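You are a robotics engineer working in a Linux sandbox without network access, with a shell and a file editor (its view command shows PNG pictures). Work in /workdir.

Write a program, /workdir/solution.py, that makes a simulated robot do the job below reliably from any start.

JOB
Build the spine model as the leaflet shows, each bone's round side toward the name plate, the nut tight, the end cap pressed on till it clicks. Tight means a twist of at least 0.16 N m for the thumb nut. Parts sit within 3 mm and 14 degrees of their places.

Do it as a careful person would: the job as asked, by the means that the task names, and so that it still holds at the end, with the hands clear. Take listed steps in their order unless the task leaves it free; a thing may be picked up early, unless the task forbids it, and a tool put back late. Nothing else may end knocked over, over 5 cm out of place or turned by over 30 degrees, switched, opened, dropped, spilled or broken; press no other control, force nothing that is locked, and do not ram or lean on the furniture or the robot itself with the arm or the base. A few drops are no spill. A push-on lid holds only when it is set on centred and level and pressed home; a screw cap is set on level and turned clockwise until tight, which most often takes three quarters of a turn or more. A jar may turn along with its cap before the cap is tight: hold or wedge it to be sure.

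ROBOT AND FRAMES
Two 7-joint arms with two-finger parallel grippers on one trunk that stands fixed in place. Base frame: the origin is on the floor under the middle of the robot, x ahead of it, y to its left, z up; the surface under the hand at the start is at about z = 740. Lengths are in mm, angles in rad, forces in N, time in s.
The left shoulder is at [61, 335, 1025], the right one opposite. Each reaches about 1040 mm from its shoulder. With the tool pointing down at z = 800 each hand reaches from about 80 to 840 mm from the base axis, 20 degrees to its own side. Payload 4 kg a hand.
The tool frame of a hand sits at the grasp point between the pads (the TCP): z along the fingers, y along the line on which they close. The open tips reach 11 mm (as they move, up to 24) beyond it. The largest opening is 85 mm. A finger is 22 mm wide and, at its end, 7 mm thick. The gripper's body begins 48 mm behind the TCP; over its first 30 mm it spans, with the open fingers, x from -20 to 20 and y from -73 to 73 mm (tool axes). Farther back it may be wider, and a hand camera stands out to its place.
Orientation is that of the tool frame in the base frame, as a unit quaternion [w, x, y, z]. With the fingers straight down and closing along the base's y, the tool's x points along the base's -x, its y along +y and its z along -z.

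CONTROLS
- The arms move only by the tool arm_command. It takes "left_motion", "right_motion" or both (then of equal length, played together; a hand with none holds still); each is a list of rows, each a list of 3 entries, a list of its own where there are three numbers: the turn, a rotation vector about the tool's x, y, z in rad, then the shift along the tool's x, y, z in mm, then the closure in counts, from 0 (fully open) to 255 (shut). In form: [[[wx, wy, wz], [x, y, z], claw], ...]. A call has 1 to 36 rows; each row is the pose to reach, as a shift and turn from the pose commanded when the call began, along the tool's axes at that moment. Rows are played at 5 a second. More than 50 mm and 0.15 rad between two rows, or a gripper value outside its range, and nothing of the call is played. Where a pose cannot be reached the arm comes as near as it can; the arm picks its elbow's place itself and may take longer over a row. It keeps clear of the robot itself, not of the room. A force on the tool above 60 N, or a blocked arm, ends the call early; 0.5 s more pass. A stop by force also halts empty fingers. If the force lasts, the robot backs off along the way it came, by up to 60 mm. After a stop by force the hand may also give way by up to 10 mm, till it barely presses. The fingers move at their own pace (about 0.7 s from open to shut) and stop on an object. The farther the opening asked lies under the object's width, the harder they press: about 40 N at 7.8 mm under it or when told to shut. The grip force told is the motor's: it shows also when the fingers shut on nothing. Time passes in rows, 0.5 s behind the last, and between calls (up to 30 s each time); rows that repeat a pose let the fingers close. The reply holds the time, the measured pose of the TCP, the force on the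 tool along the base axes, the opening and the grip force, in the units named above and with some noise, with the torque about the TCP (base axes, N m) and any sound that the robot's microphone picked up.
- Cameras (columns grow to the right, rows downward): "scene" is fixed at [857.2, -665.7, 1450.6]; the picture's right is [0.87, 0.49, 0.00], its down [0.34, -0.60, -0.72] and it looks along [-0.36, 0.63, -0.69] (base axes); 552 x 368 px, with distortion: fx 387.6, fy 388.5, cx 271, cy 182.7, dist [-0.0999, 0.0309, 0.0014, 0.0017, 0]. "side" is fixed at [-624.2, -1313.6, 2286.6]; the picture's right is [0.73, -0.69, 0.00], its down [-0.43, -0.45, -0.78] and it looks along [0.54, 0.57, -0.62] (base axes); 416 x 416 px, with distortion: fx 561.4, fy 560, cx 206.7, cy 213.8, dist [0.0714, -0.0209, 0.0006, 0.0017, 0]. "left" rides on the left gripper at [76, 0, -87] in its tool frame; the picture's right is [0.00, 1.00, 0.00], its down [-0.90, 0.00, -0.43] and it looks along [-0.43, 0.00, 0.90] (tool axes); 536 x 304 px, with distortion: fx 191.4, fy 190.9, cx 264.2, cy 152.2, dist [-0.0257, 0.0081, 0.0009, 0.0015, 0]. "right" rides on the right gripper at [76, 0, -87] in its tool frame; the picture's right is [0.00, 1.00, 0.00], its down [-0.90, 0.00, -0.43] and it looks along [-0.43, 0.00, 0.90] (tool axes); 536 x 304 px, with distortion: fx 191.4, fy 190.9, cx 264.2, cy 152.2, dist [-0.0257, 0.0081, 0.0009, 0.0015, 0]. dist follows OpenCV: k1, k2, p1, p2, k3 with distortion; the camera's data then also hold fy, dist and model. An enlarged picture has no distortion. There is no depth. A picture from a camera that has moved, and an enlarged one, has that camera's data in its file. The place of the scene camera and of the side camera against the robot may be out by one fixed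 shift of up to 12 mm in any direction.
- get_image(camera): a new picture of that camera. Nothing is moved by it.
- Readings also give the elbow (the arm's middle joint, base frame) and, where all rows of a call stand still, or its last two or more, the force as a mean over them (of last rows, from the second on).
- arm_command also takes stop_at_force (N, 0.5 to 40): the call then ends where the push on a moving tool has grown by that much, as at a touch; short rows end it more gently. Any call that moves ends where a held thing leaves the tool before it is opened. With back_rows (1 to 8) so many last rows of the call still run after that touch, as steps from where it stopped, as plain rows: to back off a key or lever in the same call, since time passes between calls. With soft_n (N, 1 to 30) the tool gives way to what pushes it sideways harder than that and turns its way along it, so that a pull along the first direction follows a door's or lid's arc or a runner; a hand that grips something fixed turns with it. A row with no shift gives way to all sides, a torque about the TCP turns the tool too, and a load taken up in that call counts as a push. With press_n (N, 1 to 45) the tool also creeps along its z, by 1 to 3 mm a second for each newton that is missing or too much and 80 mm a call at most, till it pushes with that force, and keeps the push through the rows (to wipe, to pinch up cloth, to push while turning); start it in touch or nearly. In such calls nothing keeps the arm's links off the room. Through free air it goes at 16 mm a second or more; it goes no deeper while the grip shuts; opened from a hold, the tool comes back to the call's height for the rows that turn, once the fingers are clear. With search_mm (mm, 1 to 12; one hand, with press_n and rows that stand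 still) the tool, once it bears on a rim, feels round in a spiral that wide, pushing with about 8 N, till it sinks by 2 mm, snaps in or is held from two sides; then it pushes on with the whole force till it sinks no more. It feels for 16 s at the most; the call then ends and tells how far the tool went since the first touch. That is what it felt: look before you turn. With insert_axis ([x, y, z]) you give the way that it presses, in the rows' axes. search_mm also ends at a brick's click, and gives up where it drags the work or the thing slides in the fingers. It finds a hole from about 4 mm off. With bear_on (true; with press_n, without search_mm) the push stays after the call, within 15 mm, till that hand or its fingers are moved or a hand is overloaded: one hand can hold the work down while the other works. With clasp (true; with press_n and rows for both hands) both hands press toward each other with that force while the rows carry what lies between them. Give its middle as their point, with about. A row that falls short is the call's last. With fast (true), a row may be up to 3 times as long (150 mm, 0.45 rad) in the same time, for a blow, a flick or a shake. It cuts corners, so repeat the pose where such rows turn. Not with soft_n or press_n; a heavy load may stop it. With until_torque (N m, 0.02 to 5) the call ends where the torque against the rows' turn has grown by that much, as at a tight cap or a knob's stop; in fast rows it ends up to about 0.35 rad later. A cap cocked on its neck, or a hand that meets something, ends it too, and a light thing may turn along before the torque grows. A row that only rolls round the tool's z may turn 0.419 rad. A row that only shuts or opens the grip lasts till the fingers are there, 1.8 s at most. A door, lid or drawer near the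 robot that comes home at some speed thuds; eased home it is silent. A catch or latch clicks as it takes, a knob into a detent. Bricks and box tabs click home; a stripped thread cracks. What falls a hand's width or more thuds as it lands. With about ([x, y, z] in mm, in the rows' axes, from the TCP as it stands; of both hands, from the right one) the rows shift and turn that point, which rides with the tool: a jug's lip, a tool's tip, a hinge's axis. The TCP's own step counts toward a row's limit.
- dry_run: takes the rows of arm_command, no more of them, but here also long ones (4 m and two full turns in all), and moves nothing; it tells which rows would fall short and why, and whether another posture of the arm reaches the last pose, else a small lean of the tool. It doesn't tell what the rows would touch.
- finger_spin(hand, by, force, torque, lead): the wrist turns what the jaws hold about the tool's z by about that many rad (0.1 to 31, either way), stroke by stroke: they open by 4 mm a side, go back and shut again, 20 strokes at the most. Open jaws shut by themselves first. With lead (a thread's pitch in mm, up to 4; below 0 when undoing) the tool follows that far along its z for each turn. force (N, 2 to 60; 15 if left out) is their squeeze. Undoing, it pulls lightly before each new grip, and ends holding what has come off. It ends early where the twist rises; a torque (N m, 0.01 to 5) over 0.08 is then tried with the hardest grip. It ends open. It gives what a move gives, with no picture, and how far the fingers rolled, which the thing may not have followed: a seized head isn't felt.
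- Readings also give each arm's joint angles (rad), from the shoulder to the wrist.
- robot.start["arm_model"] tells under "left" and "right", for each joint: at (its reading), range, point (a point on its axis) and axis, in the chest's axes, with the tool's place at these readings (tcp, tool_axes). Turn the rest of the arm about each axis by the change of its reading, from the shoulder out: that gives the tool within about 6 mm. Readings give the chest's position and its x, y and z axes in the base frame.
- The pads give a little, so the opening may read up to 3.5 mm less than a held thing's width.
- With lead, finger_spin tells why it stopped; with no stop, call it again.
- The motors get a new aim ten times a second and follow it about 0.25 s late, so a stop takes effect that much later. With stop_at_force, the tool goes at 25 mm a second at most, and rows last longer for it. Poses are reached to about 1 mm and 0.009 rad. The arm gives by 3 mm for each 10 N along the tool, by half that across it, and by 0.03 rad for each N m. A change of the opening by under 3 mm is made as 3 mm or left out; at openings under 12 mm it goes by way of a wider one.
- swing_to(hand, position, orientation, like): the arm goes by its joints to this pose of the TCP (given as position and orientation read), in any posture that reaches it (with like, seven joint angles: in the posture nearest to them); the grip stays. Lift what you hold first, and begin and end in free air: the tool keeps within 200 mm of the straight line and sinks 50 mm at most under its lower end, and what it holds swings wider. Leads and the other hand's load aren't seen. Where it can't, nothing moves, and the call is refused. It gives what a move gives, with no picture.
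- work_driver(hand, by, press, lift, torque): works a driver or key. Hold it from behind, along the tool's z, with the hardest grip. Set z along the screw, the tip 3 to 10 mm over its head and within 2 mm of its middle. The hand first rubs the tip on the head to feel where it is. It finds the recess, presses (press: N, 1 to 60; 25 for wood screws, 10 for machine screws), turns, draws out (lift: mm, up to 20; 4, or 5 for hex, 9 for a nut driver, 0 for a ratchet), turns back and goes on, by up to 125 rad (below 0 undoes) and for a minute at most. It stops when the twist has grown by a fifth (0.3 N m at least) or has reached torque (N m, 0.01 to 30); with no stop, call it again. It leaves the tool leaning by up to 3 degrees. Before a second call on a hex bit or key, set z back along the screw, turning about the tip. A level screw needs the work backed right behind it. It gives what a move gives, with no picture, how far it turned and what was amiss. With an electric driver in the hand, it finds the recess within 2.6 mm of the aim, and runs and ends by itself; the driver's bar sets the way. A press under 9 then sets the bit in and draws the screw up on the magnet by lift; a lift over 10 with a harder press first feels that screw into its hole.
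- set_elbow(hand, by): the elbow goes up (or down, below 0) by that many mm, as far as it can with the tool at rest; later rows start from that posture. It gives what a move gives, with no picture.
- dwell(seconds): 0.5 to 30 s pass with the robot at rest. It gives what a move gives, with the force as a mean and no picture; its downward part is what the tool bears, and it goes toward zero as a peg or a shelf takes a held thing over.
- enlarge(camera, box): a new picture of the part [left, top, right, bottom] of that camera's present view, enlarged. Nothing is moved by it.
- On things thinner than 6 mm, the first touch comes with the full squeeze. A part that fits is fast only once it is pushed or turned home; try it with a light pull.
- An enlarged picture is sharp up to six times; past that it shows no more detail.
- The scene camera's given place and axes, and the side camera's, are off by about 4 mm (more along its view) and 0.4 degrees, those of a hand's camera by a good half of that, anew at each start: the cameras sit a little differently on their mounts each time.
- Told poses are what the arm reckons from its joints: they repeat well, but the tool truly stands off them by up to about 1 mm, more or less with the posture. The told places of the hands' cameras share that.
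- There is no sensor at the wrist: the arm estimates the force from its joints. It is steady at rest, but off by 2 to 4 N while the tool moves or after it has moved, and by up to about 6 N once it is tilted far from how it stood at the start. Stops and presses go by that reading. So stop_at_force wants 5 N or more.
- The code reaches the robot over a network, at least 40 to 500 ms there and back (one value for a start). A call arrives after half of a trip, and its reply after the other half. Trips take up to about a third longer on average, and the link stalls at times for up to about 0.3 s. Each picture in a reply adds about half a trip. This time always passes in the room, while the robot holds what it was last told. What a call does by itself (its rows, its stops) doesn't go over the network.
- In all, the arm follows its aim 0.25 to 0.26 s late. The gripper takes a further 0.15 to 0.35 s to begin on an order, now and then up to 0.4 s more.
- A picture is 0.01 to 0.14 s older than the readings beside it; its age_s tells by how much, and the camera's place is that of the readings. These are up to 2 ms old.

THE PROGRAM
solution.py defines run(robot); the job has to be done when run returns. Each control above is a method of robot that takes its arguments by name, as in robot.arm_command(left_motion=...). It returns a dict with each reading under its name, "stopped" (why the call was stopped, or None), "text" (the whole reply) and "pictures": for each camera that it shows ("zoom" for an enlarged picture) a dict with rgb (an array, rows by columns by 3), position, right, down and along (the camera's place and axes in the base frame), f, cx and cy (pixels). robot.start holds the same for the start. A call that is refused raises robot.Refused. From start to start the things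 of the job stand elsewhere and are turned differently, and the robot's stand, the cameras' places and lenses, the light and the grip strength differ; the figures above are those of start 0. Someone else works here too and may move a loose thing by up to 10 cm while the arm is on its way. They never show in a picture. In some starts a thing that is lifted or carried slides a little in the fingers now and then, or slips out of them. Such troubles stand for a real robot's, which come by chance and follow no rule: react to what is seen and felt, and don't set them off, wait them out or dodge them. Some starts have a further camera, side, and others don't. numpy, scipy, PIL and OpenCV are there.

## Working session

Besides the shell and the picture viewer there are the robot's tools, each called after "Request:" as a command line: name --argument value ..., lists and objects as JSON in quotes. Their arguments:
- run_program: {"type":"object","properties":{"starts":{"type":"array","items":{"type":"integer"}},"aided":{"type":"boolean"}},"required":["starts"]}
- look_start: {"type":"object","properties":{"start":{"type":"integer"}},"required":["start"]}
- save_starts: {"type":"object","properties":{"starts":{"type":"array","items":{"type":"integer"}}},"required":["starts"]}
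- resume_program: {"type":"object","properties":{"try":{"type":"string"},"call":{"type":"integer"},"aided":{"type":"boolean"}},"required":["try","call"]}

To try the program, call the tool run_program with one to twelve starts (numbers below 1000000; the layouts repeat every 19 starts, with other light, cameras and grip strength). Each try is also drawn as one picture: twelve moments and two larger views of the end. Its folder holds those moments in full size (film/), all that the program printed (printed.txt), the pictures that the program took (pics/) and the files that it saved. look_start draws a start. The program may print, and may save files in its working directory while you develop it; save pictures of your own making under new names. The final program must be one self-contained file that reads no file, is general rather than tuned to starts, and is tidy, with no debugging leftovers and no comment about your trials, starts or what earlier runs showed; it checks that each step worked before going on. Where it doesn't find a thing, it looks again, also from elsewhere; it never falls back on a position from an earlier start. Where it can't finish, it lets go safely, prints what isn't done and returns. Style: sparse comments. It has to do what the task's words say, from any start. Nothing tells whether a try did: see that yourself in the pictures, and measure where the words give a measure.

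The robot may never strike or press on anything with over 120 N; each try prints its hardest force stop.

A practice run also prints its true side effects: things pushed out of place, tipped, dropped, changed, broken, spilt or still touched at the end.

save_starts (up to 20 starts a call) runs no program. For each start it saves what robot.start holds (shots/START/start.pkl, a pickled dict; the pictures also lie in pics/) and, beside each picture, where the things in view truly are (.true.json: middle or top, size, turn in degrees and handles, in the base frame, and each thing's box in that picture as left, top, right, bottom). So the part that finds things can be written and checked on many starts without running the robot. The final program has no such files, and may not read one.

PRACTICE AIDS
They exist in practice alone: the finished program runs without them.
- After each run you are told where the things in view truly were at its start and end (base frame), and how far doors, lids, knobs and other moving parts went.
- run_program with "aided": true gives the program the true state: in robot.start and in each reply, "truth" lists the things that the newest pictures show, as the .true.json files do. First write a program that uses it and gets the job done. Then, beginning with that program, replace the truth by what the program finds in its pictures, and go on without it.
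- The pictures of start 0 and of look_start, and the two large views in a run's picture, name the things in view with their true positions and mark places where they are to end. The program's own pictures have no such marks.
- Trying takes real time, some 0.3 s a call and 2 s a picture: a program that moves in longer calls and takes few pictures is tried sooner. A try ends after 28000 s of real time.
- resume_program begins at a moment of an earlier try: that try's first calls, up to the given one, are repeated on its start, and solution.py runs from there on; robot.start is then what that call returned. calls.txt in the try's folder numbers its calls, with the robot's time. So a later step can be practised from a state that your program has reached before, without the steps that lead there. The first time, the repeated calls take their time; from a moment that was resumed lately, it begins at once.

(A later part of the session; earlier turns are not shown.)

View /tmp/a.png

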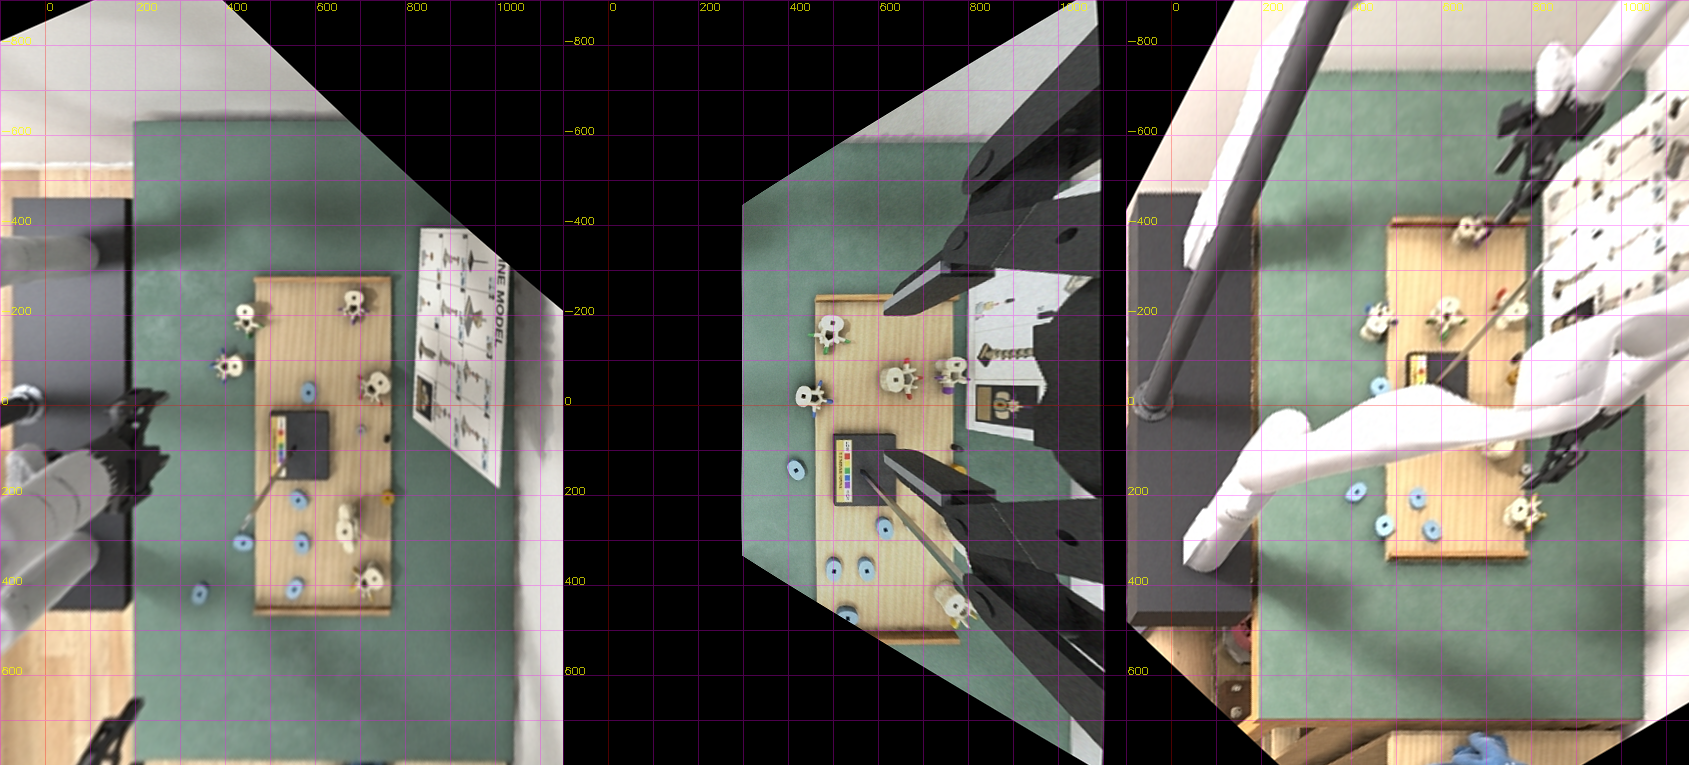

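View /tmp/b.png

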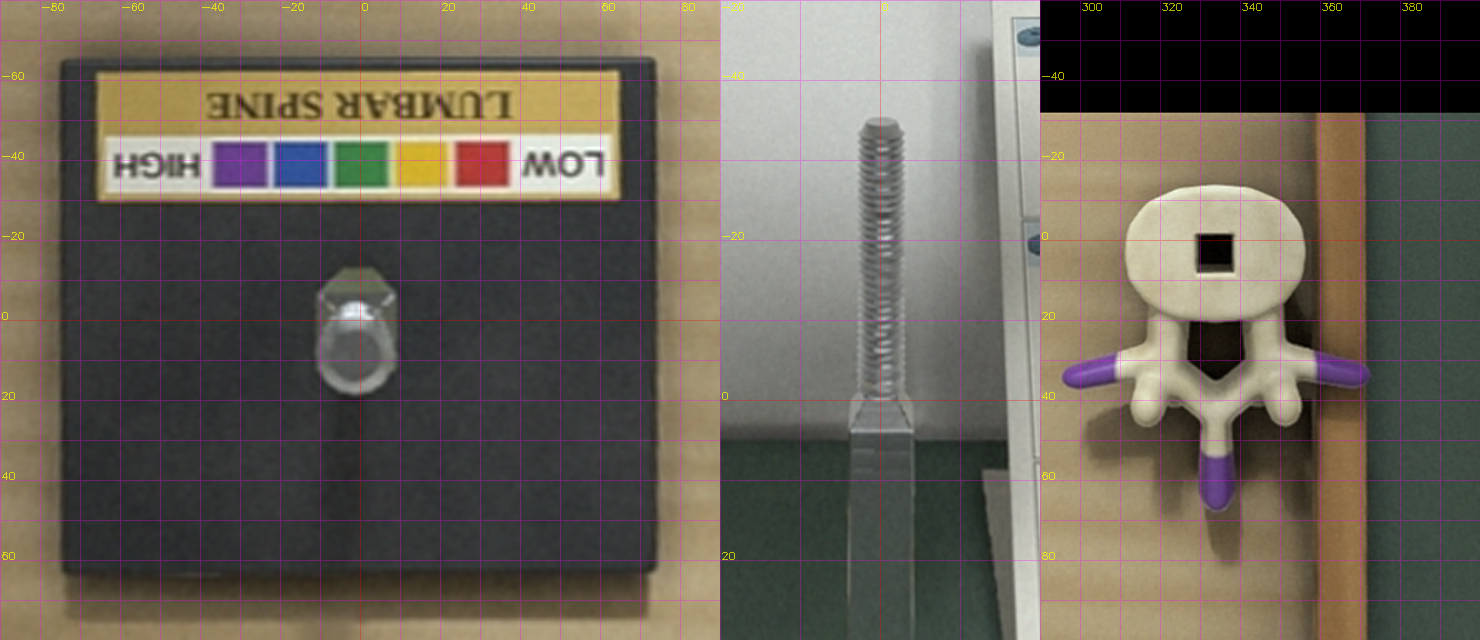

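```bash
cd /workdir; mkdir -p src; cat > src/a_geom.py <<'EOF'
"""Builds the spine model: threads the bones and discs on the rod, then collar, nut and cap."""
import cv2
import numpy as np
from scipy.spatial.transform import Rotation

UP = np.array([0.0, 0.0, 1.0])
TABLE_Z = 740.0


class Trouble(Exception):
    """A step that did not work out."""


# ---------------------------------------------------------------- geometry

def rot(v):
    return Rotation.from_rotvec(v).as_matrix()


def rotvec(R):
    return Rotation.from_matrix(R).as_rotvec()


def yawed(a):
    return rot([0.0, 0.0, a])


def yaw_of(T):
    return np.arctan2(T[1, 0], T[0, 0])


def lean_of(T):
    return np.arccos(np.clip(T[2, 2], -1, 1))


def wrap(a):
    return (a + np.pi) % (2 * np.pi) - np.pi


def norm(v):
    return np.linalg.norm(v, axis=-1)


def unit(v):
    return v / np.maximum(norm(v), 1e-9)[..., None]


def frame(p=(0, 0, 0), R=np.eye(3)):
    T = np.eye(4)
    T[:3, :3], T[:3, 3] = R, p
    return T


def inv(T):
    return np.linalg.inv(T)


def apply(T, P):
    return np.asarray(P, float) @ T[:3, :3].T + T[:3, 3]


def shifted(T, d):
    return frame(T[:3, 3] + d, T[:3, :3])


def between(A, B, k):
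    turn = rot(k * rotvec(B[:3, :3] @ A[:3, :3].T))
    return frame(A[:3, 3] + k * (B[:3, 3] - A[:3, 3]), turn @ A[:3, :3])


def apart(A, B):
    return norm(A[:3, 3] - B[:3, 3]), norm(rotvec(A[:3, :3] @ B[:3, :3].T))


def slant(azimuth, tilt):
    """Tool axes that point down, leaning by tilt toward the azimuth, with the camera on top."""
    return yawed(azimuth) @ rot([0.0, -tilt, 0.0]) @ np.diag([-1.0, 1.0, -1.0])


def prism(T, half, top, rounding=0.0):
    """An upright obstacle with a rounded rectangle as its footprint."""
    return [T[0, 3], T[1, 3], yaw_of(T), half[0], half[1], rounding, top]


def gaps(centres, radii, prisms):
    """For sets of spheres, each sphere's distance to the nearest prism."""
    x, y, yaw, hx, hy, rounding, top = np.asarray(prisms, np.float32).T
    c = centres.astype(np.float32)[..., None]
    dx, dy = c[..., 0, :] - x, c[..., 1, :] - y
    u = np.abs(dx * np.cos(yaw) + dy * np.sin(yaw)) - hx
    v = np.abs(dy * np.cos(yaw) - dx * np.sin(yaw)) - hy
    side = np.hypot(np.maximum(u, 0), np.maximum(v, 0)) + np.minimum(np.maximum(u, v), 0) - rounding
    over = c[..., 2, :] - top
    d = np.hypot(np.maximum(side, 0), np.maximum(over, 0)) + np.minimum(np.maximum(side, over), 0)
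    return d.min(-1) - radii


EOF
cat > src/c_arm.py <<'EOF'
# ---------------------------------------------------------------- arms

OPEN = 85.0
CAMERA_AT = np.array([76.0, 0.0, -87.0])
CAMERA_AXES = np.array([[0, 1, 0], [-0.9026, 0, -0.4305], [-0.4305, 0, 0.9026]])
HAND_BODY = np.array([[0, -20, -70, 23], [0, 20, -70, 23], [-43, 0, -95, 19], [-43, 0, -113, 19],
                      [82, 0, -100, 20], [55, 0, -115, 12], [0, 0, -125, 42], [58, -28, -155, 26],
                      [58, 28, -155, 26], [0, 0, -170, 45], [0, 0, -215, 46], [0, 0, -260, 50]], float)
FINGER_SPHERES = 16


def tip_reach(width):
    """How far the finger tips stand beyond the TCP at this opening."""
    return np.sqrt(57.15 ** 2 - (width / 2 - 5) ** 2) - 32.4


def hand_spheres(width):
    tip, w = tip_reach(width), width / 2
    finger = [[x, w + 3.5, tip - 3.5, 3.6] for x in (-7.5, 0, 7.5)]
    finger += [[x, w + 6, tip - z, 6.2] for x in (-5, 5) for z in (13, 26)] + [[0, w + 4, tip - 19, 8]]
    links = [[x, y, z, 12] for x in (-8, 8) for y, z in ((w + 14, tip - 46), (w / 2 + 37, tip / 2 - 60), (62, -66))]
    mirror = [1, -1, 1, 1]
    return np.vstack([finger, np.multiply(finger, mirror), links, np.multiply(links, mirror), HAND_BODY])


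class Link:
    """The robot with its newest readings."""

    def __init__(self, robot):
        self.robot, self.now = robot, robot.start

    def call(self, name, **args):
        try:
            self.now = getattr(self.robot, name)(**args)
        except self.robot.Refused as why:
            raise Trouble(f"{name} was refused: {why}") from None
        return self.now


class Arm:
    def __init__(self, link, name):
        self.link, self.name, self.side = link, name, 1 if name == "left" else -1
        model, chest = link.now["arm_model"][name], np.array(link.now["chest position"])
        self.zero, (self.low, self.high) = np.array(model["at"]), np.array(model["range"]).T
        self.points, self.axes = np.array(model["point"]) + chest, unit(np.array(model["axis"]))
        self.tool = frame(model["tcp"] + chest, rot(rotvec(np.array(model["tool_axes"]).T)))
        self.cross = [np.cross(np.eye(3), a) for a in self.axes]
        self.aim, self.claw = self.pose, 0
        self.lens = link.now["pictures"][name]
        self.mount_error = np.zeros(3)
        self.load = np.zeros((0, 4))

    def read(self, what):
        return np.array(self.link.now[f"{self.name}_{what}"], float)

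    @property
    def pose(self):
        return frame(self.read("position"), Rotation.from_quat(np.roll(self.read("orientation"), -1)).as_matrix())

    @property
    def joints(self):
        return self.read("joint angles")

    @property
    def width(self):
        return float(self.read("grip_width"))

    def chain(self, q):
        """Tool place, tool axes, joint points and joint axes for a batch of postures."""
        turn = np.atleast_2d(q) - self.zero
        n = len(turn)
        R, t = np.tile(np.eye(3), (n, 1, 1)), np.zeros((n, 3))
        points, axes = np.empty((n, 7, 3)), np.empty((n, 7, 3))
        for j, K in enumerate(self.cross):
            points[:, j], axes[:, j] = R @ self.points[j] + t, R @ self.axes[j]
            a = turn[:, j, None, None]
            R = R @ (np.eye(3) + np.sin(a) * K + (1 - np.cos(a)) * (K @ K))
            t = points[:, j] - R @ self.points[j]
        return R @ self.tool[:3, 3] + t, R @ self.tool[:3, :3], points, axes

    def solve(self, T, q, rounds):
        """Postures near q that reach the poses T, and whether they do."""
        for _ in range(rounds):
            p, R, points, axes = self.chain(q)
            miss = np.hstack([(T[..., :3, 3] - p) / 300, rotvec(T[..., :3, :3] @ R.transpose(0, 2, 1))])
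            J = np.concatenate([np.cross(axes, p[:, None] - points) / 300, axes], 2)
            step = (J @ np.linalg.solve(J.transpose(0, 2, 1) @ J + 1e-3 * np.eye(6), miss[..., None]))[..., 0]
            q = q + step / np.maximum(1, np.abs(step).max(1) / 0.5)[:, None]
        return q, norm(miss) < 0.004

    def postures(self, T):
        """For each pose, postures with several elbow places and both wrist flips."""
        wrist = T[:, :3, 3] - 310 * T[:, :3, 2] - self.points[1]
        toward = -self.side * np.arctan2(wrist[:, 1], wrist[:, 0])
        seeds = [np.stack(np.broadcast_arrays(toward + 0.8 * swivel, 0.6, swivel, 1.5, 0, 1.0, 0), 1)
                 for swivel in (-1.3, -0.7, -0.2, 0.4)] + [np.tile(self.joints, (len(T), 1))]
        index = np.tile(np.arange(len(T)), len(seeds))
        q, _ = self.solve(T[index], np.vstack(seeds), 18)
        flipped = (q + [0, 0, 0, 0, np.pi, 0, np.pi]) * [1, 1, 1, 1, 1, -1, 1]
        index = np.tile(index, 2)
        q, reached = self.solve(T[index], wrap(np.vstack([q, flipped])), 3)
        keep = reached & (self.slack(q) > 0)
        return index[keep], q[keep]

    def slack(self, q):
        """How far postures stay from the joints' ends and from a stretched elbow."""
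        return np.minimum(q - self.low - [0, 0, 0, 0.2, 0, 0, 0], self.high - q).min(-1) - 0.08

    def spheres(self, q, width):
        p, R, points, _ = self.chain(q)
        hand = np.vstack([hand_spheres(width), self.load])
        shoulder, elbow, wrist = points[:, 1:2], points[:, 3:4], points[:, 5:6]
        upper = shoulder + np.array([0.4, 0.7, 1.0])[:, None] * (elbow - shoulder)
        fore = elbow + np.linspace(0.125, 1, 8)[:, None] * (wrist - elbow)
        centres = np.concatenate([hand[:, :3] @ R.transpose(0, 2, 1) + p[:, None], upper, fore], 1)
        return centres, np.concatenate([hand[:, 3], [55, 55, 65, 60], np.full(6, 50), [58]])

    def move(self, T, step=45.0, rest=0, **options):
        """Goes straight to the pose T. Tells why it was stopped, if it was."""
        change = inv(self.aim) @ T
        shift, turn = change[:3, 3], rotvec(change[:3, :3])
        n = int(np.clip(np.ceil(max(norm(shift) / step, norm(turn) / 0.12)), 1, 36 - rest))
        rows = [[(turn * i / n).tolist(), (shift * i / n).tolist(), self.claw] for i in range(1, n + 1)]
        stopped = self.link.call("arm_command", **{f"{self.name}_motion": rows + rows[-1:] * rest}, **options)["stopped"]
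        distance, angle = apart(self.pose, T)
        self.aim = self.pose if stopped or distance > 2.0 or angle > 0.025 else T
        return stopped

    def go(self, T, step=45.0):
        """A straight move that has to arrive."""
        stopped = self.move(T, step)
        if stopped or apart(self.pose, T)[0] > 4:
            raise Trouble(f"the {self.name} hand did not arrive ({stopped or 'out of reach'})")

    def swing(self, q, T=None):
        if T is None:
            p, R, _, _ = self.chain(q)
            T = frame(p[0], R[0])
        quaternion = np.roll(Rotation.from_matrix(T[:3, :3]).as_quat(), 1)
        reply = self.link.call("swing_to", hand=self.name, position=T[:3, 3].tolist(),
                               orientation=quaternion.tolist(), like=q.tolist())
        arrived = not reply["stopped"] and apart(self.pose, T)[0] < 3
        self.aim = T if arrived else self.pose
        if not arrived:
            raise Trouble(f"the {self.name} arm did not arrive ({reply['stopped']})")

    def set_width(self, width):
        self.claw = int(np.clip(round((OPEN - width) / OPEN * 255), 0, 255))
        self.move(self.aim, rest=2)

    def enlarge(self, u, v, times):
        rows, columns = self.lens["rgb"].shape[:2]
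        w, h = columns / times / 2, rows / times / 2
        u, v = np.clip(u, w, columns - w), np.clip(v, h, rows - h)
        box = [float(b) for b in (u - w, v - h, u + w, v + h)]
        picture = self.link.robot.enlarge(camera=self.name, box=box)["pictures"]["zoom"]
        return Shot(picture, self.pose, self.mount_error)

    def look(self, point, span):
        """An enlarged picture that shows about span mm around the point."""
        x, y, z = CAMERA_AXES @ (apply(inv(self.pose), point) - CAMERA_AT)
        f = self.lens["f"]
        times = np.clip(self.lens["rgb"].shape[0] * z / (f * span), 1.2, 6)
        return self.enlarge(self.lens["cx"] + f * x / z, self.lens["cy"] + f * y / z, times)


EOF
cat > src/d_plan.py <<'EOF'
# ---------------------------------------------------------------- planning

class Planner:
    """Finds postures and ways that keep clear of the room, the parts and the other arm."""

    def __init__(self, arms):
        self.arms = arms
        self.random = np.random.default_rng(0)

    def clearance(self, arm, q, prisms, width):
        """The least gap in each posture; the arm's links and the hand's body get extra room."""
        centres, radii = arm.spheres(q, width)
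        other = next(a for a in self.arms if a is not arm)
        others, other_radii = other.spheres(other.joints, other.width)
        big = radii > 15
        extra = np.where(radii > 44, 12.0, np.where(big, 3.0, 0.0))
        least = np.concatenate([(gaps(centres[i:i + 200], radii, prisms) - extra).min(1)
                                for i in range(0, len(q), 200)])
        wide = other_radii > 11
        between_arms = norm(centres[:, big, None] - others[0, wide]) - radii[big, None] - other_radii[wide]
        hand = centres[:, :-11]
        column = np.clip(hand, [*arm.points[0, :2], 0], arm.points[0] + 140 * UP)
        own = norm(hand - column) - radii[:-11] - 75
        return np.minimum.reduce([least, between_arms.min((1, 2)) - 45, own.min(1)])

    def reach(self, arm, ways, prisms, width, room=1.0):
        """For ways of equally many poses: the cost of each, and the posture to begin it in."""
        ways = np.asarray(ways)
        index, first = arm.postures(ways[:, 0])
        q, slack, least = first, arm.slack(first), np.full(len(first), np.inf)
        for k in range(ways.shape[1]):
            if k and len(q):
                q, reached = arm.solve(ways[index, k], q, 5)
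                slack = np.where(reached, np.minimum(slack, arm.slack(q)), -1)
                index, first, q, slack, least = (v[slack > 0] for v in (index, first, q, slack, least))
            if len(q):
                least = np.minimum(least, self.clearance(arm, q, prisms, width))
                index, first, q, slack, least = (v[least > room] for v in (index, first, q, slack, least))
        costs, starts = np.full(len(ways), np.inf), np.zeros((len(ways), 7))
        if len(q):
            travel = np.abs(first - arm.joints)
            elbow = arm.chain(first)[2][:, 3, 2]
            cost = (0.5 * travel.max(1) + 0.1 * travel.sum(1) + 4 * np.maximum(0, 0.25 - slack)
                    + np.maximum(0, 1250 - elbow) / 200)
            for i in np.argsort(-cost):
                costs[index[i]], starts[index[i]] = cost[i], first[i]
        return costs, starts

    def passable(self, arm, a, b, prisms, rooms):
        n = int(np.ceil(norm(b - a) / 0.025)) + 2
        q = np.linspace(a, b, n)
        p = arm.chain(q)[0]
        needed = np.minimum(18, np.minimum(rooms[0] + 0.15 * norm(p - p[0]), rooms[1] + 0.15 * norm(p - p[-1])))
        return all((self.clearance(arm, q[k], prisms, arm.width) >= needed[k]).all()
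                   for k in (slice(n // 8, None, max(1, n // 4)), slice(None)))

    def route(self, arm, goal, prisms):
        start = arm.joints
        ends = np.array([start, goal])
        near_start, near_goal = self.clearance(arm, ends, prisms, arm.width) - 1.5
        if self.passable(arm, start, goal, prisms, (near_start, near_goal)):
            return [goal]
        trees = [[[start]], [[goal]]]
        rooms = (near_start, near_goal)
        p, R, _, _ = arm.chain(ends)
        for attempt in range(160):
            side = attempt % 2
            path = trees[side][self.random.integers(len(trees[side])) if attempt > 30 else 0]
            if attempt % 4 < 2:
                lift = self.random.uniform([-120, -100, 20], [40, 100, 1150 - min(p[side, 2], 1100)])
                via = arm.solve(frame(p[side] + lift, R[side]), path[-1][None], 8)[0][0]
            else:
                via = path[-1] + self.random.uniform() * (ends[1 - side] - path[-1])
                via += self.random.normal(size=7) * (0.15 + attempt / 300)
            room = rooms[side] if len(path) == 1 else 18
            if arm.slack(via) < 0 or not self.passable(arm, path[-1], via, prisms, (room, 18)):
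                continue
            trees[side].append(path + [via])
            for rest in sorted(trees[1 - side], key=lambda r: len(r) + norm(r[-1] - via))[:4]:
                if self.passable(arm, via, rest[-1], prisms, (18, rooms[1 - side] if len(rest) == 1 else 18)):
                    whole = path + [via] + rest[::-1]
                    return (whole[::-1] if side else whole)[1:]
        raise Trouble(f"no clear way for the {arm.name} arm")

    def travel(self, arm, goal, T, prisms):
        """Swings to the pose T in the posture goal, in legs short enough to be foreseen."""
        legs, last = [], arm.joints
        for via in self.route(arm, goal, prisms):
            legs += list(np.linspace(last, via, int(np.abs(via - last).max() / 1.0) + 2)[1:])
            last = via
        for q in legs[:-1]:
            arm.swing(q)
        arm.swing(goal, T)


EOF
cat > src/b_shot.py <<'EOF'
class Shot:
    def __init__(self, picture, tool, mount_error):
        self.picture=picture; self.tool=tool
EOF
cat > dev/exp_data.py <<'EOF'
import pickle,time
def run(robot):
    link=Link(robot); arms=[Arm(link,'left'),Arm(link,'right')]; plan=Planner(arms)
    T=robot.start['truth']; st=np.array([t for t in T if 'stand' in t['name']][0]['centre'])
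    S=frame(st-[10,0,0])
    pr=[prism(frame(),(3000,3000),752),prism(S,(4,4),1036),prism(frame(st+[500,0,0]),(255,900),900),prism(frame(st+[660,0,0]),(255,900),2000),prism(frame(st+[0,1000,0]),(2000,290),2000),prism(frame(),(0,0),2500,50)]
    pr+=[prism(frame(t['centre']),(0,0),t['foot_top_z'][1],t['size'][0]/2) for t in T if 'stand' not in t['name']]
    out=[]
    def keep(tag,s):
        p=dict(s.picture); p['jpg']=cv2.imencode('.png',p.pop('rgb'))[1]; out.append((tag,p,s.tool))
    for a in arms:
        keep(('fingers',a.name),a.enlarge(264,215,2.2))
        a.go(frame([*a.pose[:2,3],1105],slant(0,0)))
    for a,y in zip(arms,(200,-270)):
        for x in (620,490,360):
            a.go(frame([x,y,1105],slant(0,0)))
            keep(('survey',a.name),a.enlarge(264,0,1.6))
        a.go(frame([380,a.side*400,1105],slant(0,0)))
    rng=np.random.default_rng(int(st[1]+abs(T[0]['centre'][0])+1000)); nd=0
    for a in arms:
      for i,t in enumerate(T):
        c=np.array(t['centre']); n=t['name']
        if (c[1]>st[1])!=(a.side>0) and 'stand' not in n: continue
        if 'disc' in n:
            nd+=1
            if nd>1 and not t['tilt']: continue
        elif 'vert' in n and not t['tilt'] and rng.uniform()<.5: continue
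        if 'stand' in n: c=np.array([st[0]-10,st[1],1036.])
        ways=[];pref=[]
        for az in np.radians(np.arange(0,360,30)):
            for tilt in (0.1,0.35,0.6,0.85):
                for off in (0.1,0.3,0.5):
                    R=slant(az,tilt); d=R@[-np.sin(off),0,np.cos(off)]
                    lean=np.arccos(-d[2]) 
                    if 'stand' in n: d=R@[-np.sin(.6),0,np.cos(.6)]; lean=abs(tilt-.85)*3+abs(wrap(az))
                    A=frame(c-(160 if 'stand' in n else 200)*d-R@CAMERA_AT,R)
                    for sg in (-1,1):
                        ways.append([shifted(A,sg*35*R[:,1]),shifted(A,-sg*35*R[:,1])]); pref.append(4*lean)
        t0=time.process_time()
        cost,q=plan.reach(a,ways,pr,85,15); k=np.argmin(cost+pref); t1=time.process_time()
        if not np.isfinite(cost[k]): print('no look',n); continue
        try:
            plan.travel(a,q[k],ways[k][0],pr)
            print(n,a.name,round(cost[k],2),round(pref[k],2),'cpu',round(t1-t0,2),round(time.process_time()-t1,2),'t',link.now['t'],np.abs(q[k]-a.joints).max().round(2))
            span=60 if t['size'][0]<40 or 'stand' in n else 90 if 'disc' in n else 140
            keep((i,a.name),a.look(c,span)); a.go(ways[k][1]); keep((i,a.name),a.look(c,span))
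            if 'stand' in n: keep(('plate',a.name),a.look(st*[1,1,0]+[0,0,761],200))
        except Trouble as e: print('trouble',n,e)
      P=frame([380,a.side*400,1050],slant(0,0)); cost,q=plan.reach(a,[[P]],pr,85); plan.travel(a,q[0],P,pr)
    pickle.dump((T,out),open('data.pk','wb'))
EOF
cat src/a_geom.py src/b_shot.py src/c_arm.py src/d_plan.py dev/exp_data.py > solution.py
```

```text
(no output)
```

Request:
run_program --starts '[0,2]' --aided true

```text
start 0: the program ran to its end; ended at 108 s after 78 calls; force stops 0; side effects: none; picture: runs/008_start0/film.png
truly, at the start (base frame, mm): sacrum middle [689.0, -113.0, 780.0], turned -104.0 degrees; spinal disc middle [346.0, -101.0, 744.0], turned -173.0 degrees; red-tipped vertebra middle [711.0, 190.0, 764.0], turned 22.0 degrees; spinal disc middle [392.0, -204.0, 744.0], turned 44.0 degrees; yellow-tipped vertebra middle [752.0, -263.0, 764.0], turned -99.0 degrees; spinal disc middle [451.0, -281.0, 750.0], turned -83.0 degrees; green-tipped vertebra middle [573.0, 159.0, 764.0], turned 180.0 degrees; spinal disc middle [443.0, 23.0, 749.0], turned 121.0 degrees; blue-tipped vertebra middle [436.0, 171.0, 755.0], turned -28.0 degrees; spinal disc middle [521.0, -222.0, 753.0], turned -80.0 degrees; purple-tipped vertebra middle [636.0, 351.0, 764.0], turned -90.0 degrees; spinal disc middle [552.0, -293.0, 753.0], turned -62.0 degrees; steel collar middle [756.0, -161.0, 753.0], turned -145.0 degrees; thumb nut middle [731.0, 39.0, 755.0], turned 15.0 degrees; end cap middle [735.0, 83.0, 757.0], turned 32.0 degrees; spine stand middle [560.0, 17.0, 892.0], turned -90.0 degrees
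truly, at the end (base frame, mm): sacrum middle [689.0, -113.0, 780.0], turned -104.0 degrees; spinal disc middle [346.0, -101.0, 744.0], turned -173.0 degrees; red-tipped vertebra middle [711.0, 190.0, 764.0], turned 22.0 degrees; spinal disc middle [392.0, -204.0, 744.0], turned 44.0 degrees; yellow-tipped vertebra middle [752.0, -263.0, 764.0], turned -99.0 degrees; spinal disc middle [451.0, -281.0, 750.0], turned -83.0 degrees; green-tipped vertebra middle [573.0, 159.0, 764.0], turned 180.0 degrees; spinal disc middle [443.0, 23.0, 749.0], turned 121.0 degrees; blue-tipped vertebra middle [436.0, 171.0, 755.0], turned -28.0 degrees; spinal disc middle [521.0, -222.0, 753.0], turned -80.0 degrees; purple-tipped vertebra middle [636.0, 351.0, 764.0], turned -90.0 degrees; spinal disc middle [552.0, -293.0, 753.0], turned -62.0 degrees; steel collar middle [756.0, -161.0, 753.0], turned -145.0 degrees; thumb nut middle [731.0, 39.0, 755.0], turned 15.0 degrees; end cap middle [735.0, 83.0, 757.0], turned 32.0 degrees
green-tipped vertebra left 0.98 0.8 cpu 0.41 0.01 t 24.9 0.03
spinal disc left 0.31 1.6 cpu 0.37 0.03 t 32.9 0.04
purple-tipped vertebra left 0.4 0.8 cpu 0.39 0.01 t 37.4 0.01
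thumb nut left 0.35 1.8 cpu 0.22 0.01 t 41.1 0.01
end cap left 0.14 1.8 cpu 0.23 0.0 t 43.8 0.0
spine stand left 0.88 0.0 cpu 0.36 0.02 t 54.0 0.02
sacrum right 1.61 0.8 cpu 0.33 0.01 t 72.3 0.0
yellow-tipped vertebra right 0.56 1.8 cpu 0.27 0.01 t 76.5 0.02
spinal disc right 0.55 0.8 cpu 0.43 0.01 t 82.5 0.01
steel collar right 0.64 1.8 cpu 0.23 0.01 t 87.2 0.01
spine stand right 0.88 2.09 cpu 0.29 0.03 t 97.2 0.03

start 2: the program ran to its end; ended at 120 s after 78 calls; force stops 0; side effects: none; picture: runs/008_start2/film.png
truly, at the start (base frame, mm): sacrum middle [677.0, -237.0, 780.0], turned -82.0 degrees; spinal disc middle [580.0, 33.0, 753.0], turned -92.0 degrees; red-tipped vertebra middle [722.0, 46.0, 764.0], turned 129.0 degrees; spinal disc middle [433.0, -304.0, 744.0], turned 173.0 degrees; yellow-tipped vertebra middle [707.0, -375.0, 764.0], turned 121.0 degrees; spinal disc middle [336.0, -418.0, 744.0], turned -109.0 degrees; green-tipped vertebra middle [449.0, 189.0, 761.0], turned 179.0 degrees; spinal disc middle [558.0, -204.0, 753.0], turned 130.0 degrees; blue-tipped vertebra middle [398.0, 92.0, 755.0], turned 93.0 degrees; spinal disc middle [565.0, -300.0, 753.0], turned -81.0 degrees; purple-tipped vertebra middle [681.0, 220.0, 764.0], turned 176.0 degrees; spinal disc middle [549.0, -399.0, 753.0], turned 56.0 degrees; steel collar middle [695.0, -51.0, 753.0], turned 147.0 degrees; thumb nut middle [754.0, -196.0, 755.0], turned 107.0 degrees; end cap middle [752.0, -69.0, 757.0], turned 147.0 degrees; spine stand middle [560.0, -83.0, 892.0], turned -90.0 degrees
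truly, at the end (base frame, mm): sacrum middle [677.0, -237.0, 780.0], turned -82.0 degrees; spinal disc middle [580.0, 33.0, 753.0], turned -92.0 degrees; red-tipped vertebra middle [722.0, 46.0, 764.0], turned 129.0 degrees; spinal disc middle [433.0, -304.0, 744.0], turned 173.0 degrees; yellow-tipped vertebra middle [707.0, -375.0, 764.0], turned 121.0 degrees; spinal disc middle [336.0, -418.0, 744.0], turned -109.0 degrees; green-tipped vertebra middle [449.0, 189.0, 761.0], turned 179.0 degrees; spinal disc middle [558.0, -204.0, 753.0], turned 130.0 degrees; blue-tipped vertebra middle [398.0, 92.0, 755.0], turned 93.0 degrees; spinal disc middle [565.0, -300.0, 753.0], turned -81.0 degrees; purple-tipped vertebra middle [681.0, 220.0, 764.0], turned 176.0 degrees; spinal disc middle [549.0, -399.0, 753.0], turned 56.0 degrees; steel collar middle [695.0, -51.0, 753.0], turned 147.0 degrees; thumb nut middle [754.0, -196.0, 755.0], turned 107.0 degrees; end cap middle [752.0, -69.0, 757.0], turned 147.0 degrees
spinal disc left 1.11 0.8 cpu 0.33 0.02 t 28.8 0.03
red-tipped vertebra left 0.22 1.8 cpu 0.23 0.0 t 33.0 0.02
green-tipped vertebra left 0.72 0.8 cpu 0.34 0.01 t 39.2 0.01
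blue-tipped vertebra left 0.19 0.8 cpu 0.38 0.01 t 42.7 0.0
purple-tipped vertebra left 0.6 0.8 cpu 0.35 0.01 t 47.8 0.02
steel collar left 0.31 1.8 cpu 0.23 0.01 t 52.3 0.01
end cap left 1.21 2.6 cpu 0.14 0.01 t 57.9 0.05
spine stand left 1.15 0.0 cpu 0.25 0.03 t 70.6 0.01
sacrum right 1.54 0.8 cpu 0.31 0.01 t 91.0 0.01
thumb nut right 0.24 1.8 cpu 0.24 0.01 t 95.5 0.01
spine stand right 1.07 0.0 cpu 0.4 0.03 t 105.8 0.03
```

```bash
cd /workdir; sed -i "s/^            print(n,a.name.*$//" dev/exp_data.py; cat src/a_geom.py src/b_shot.py src/c_arm.py src/d_plan.py dev/exp_data.py > solution.py
```

```text
(no output)
```

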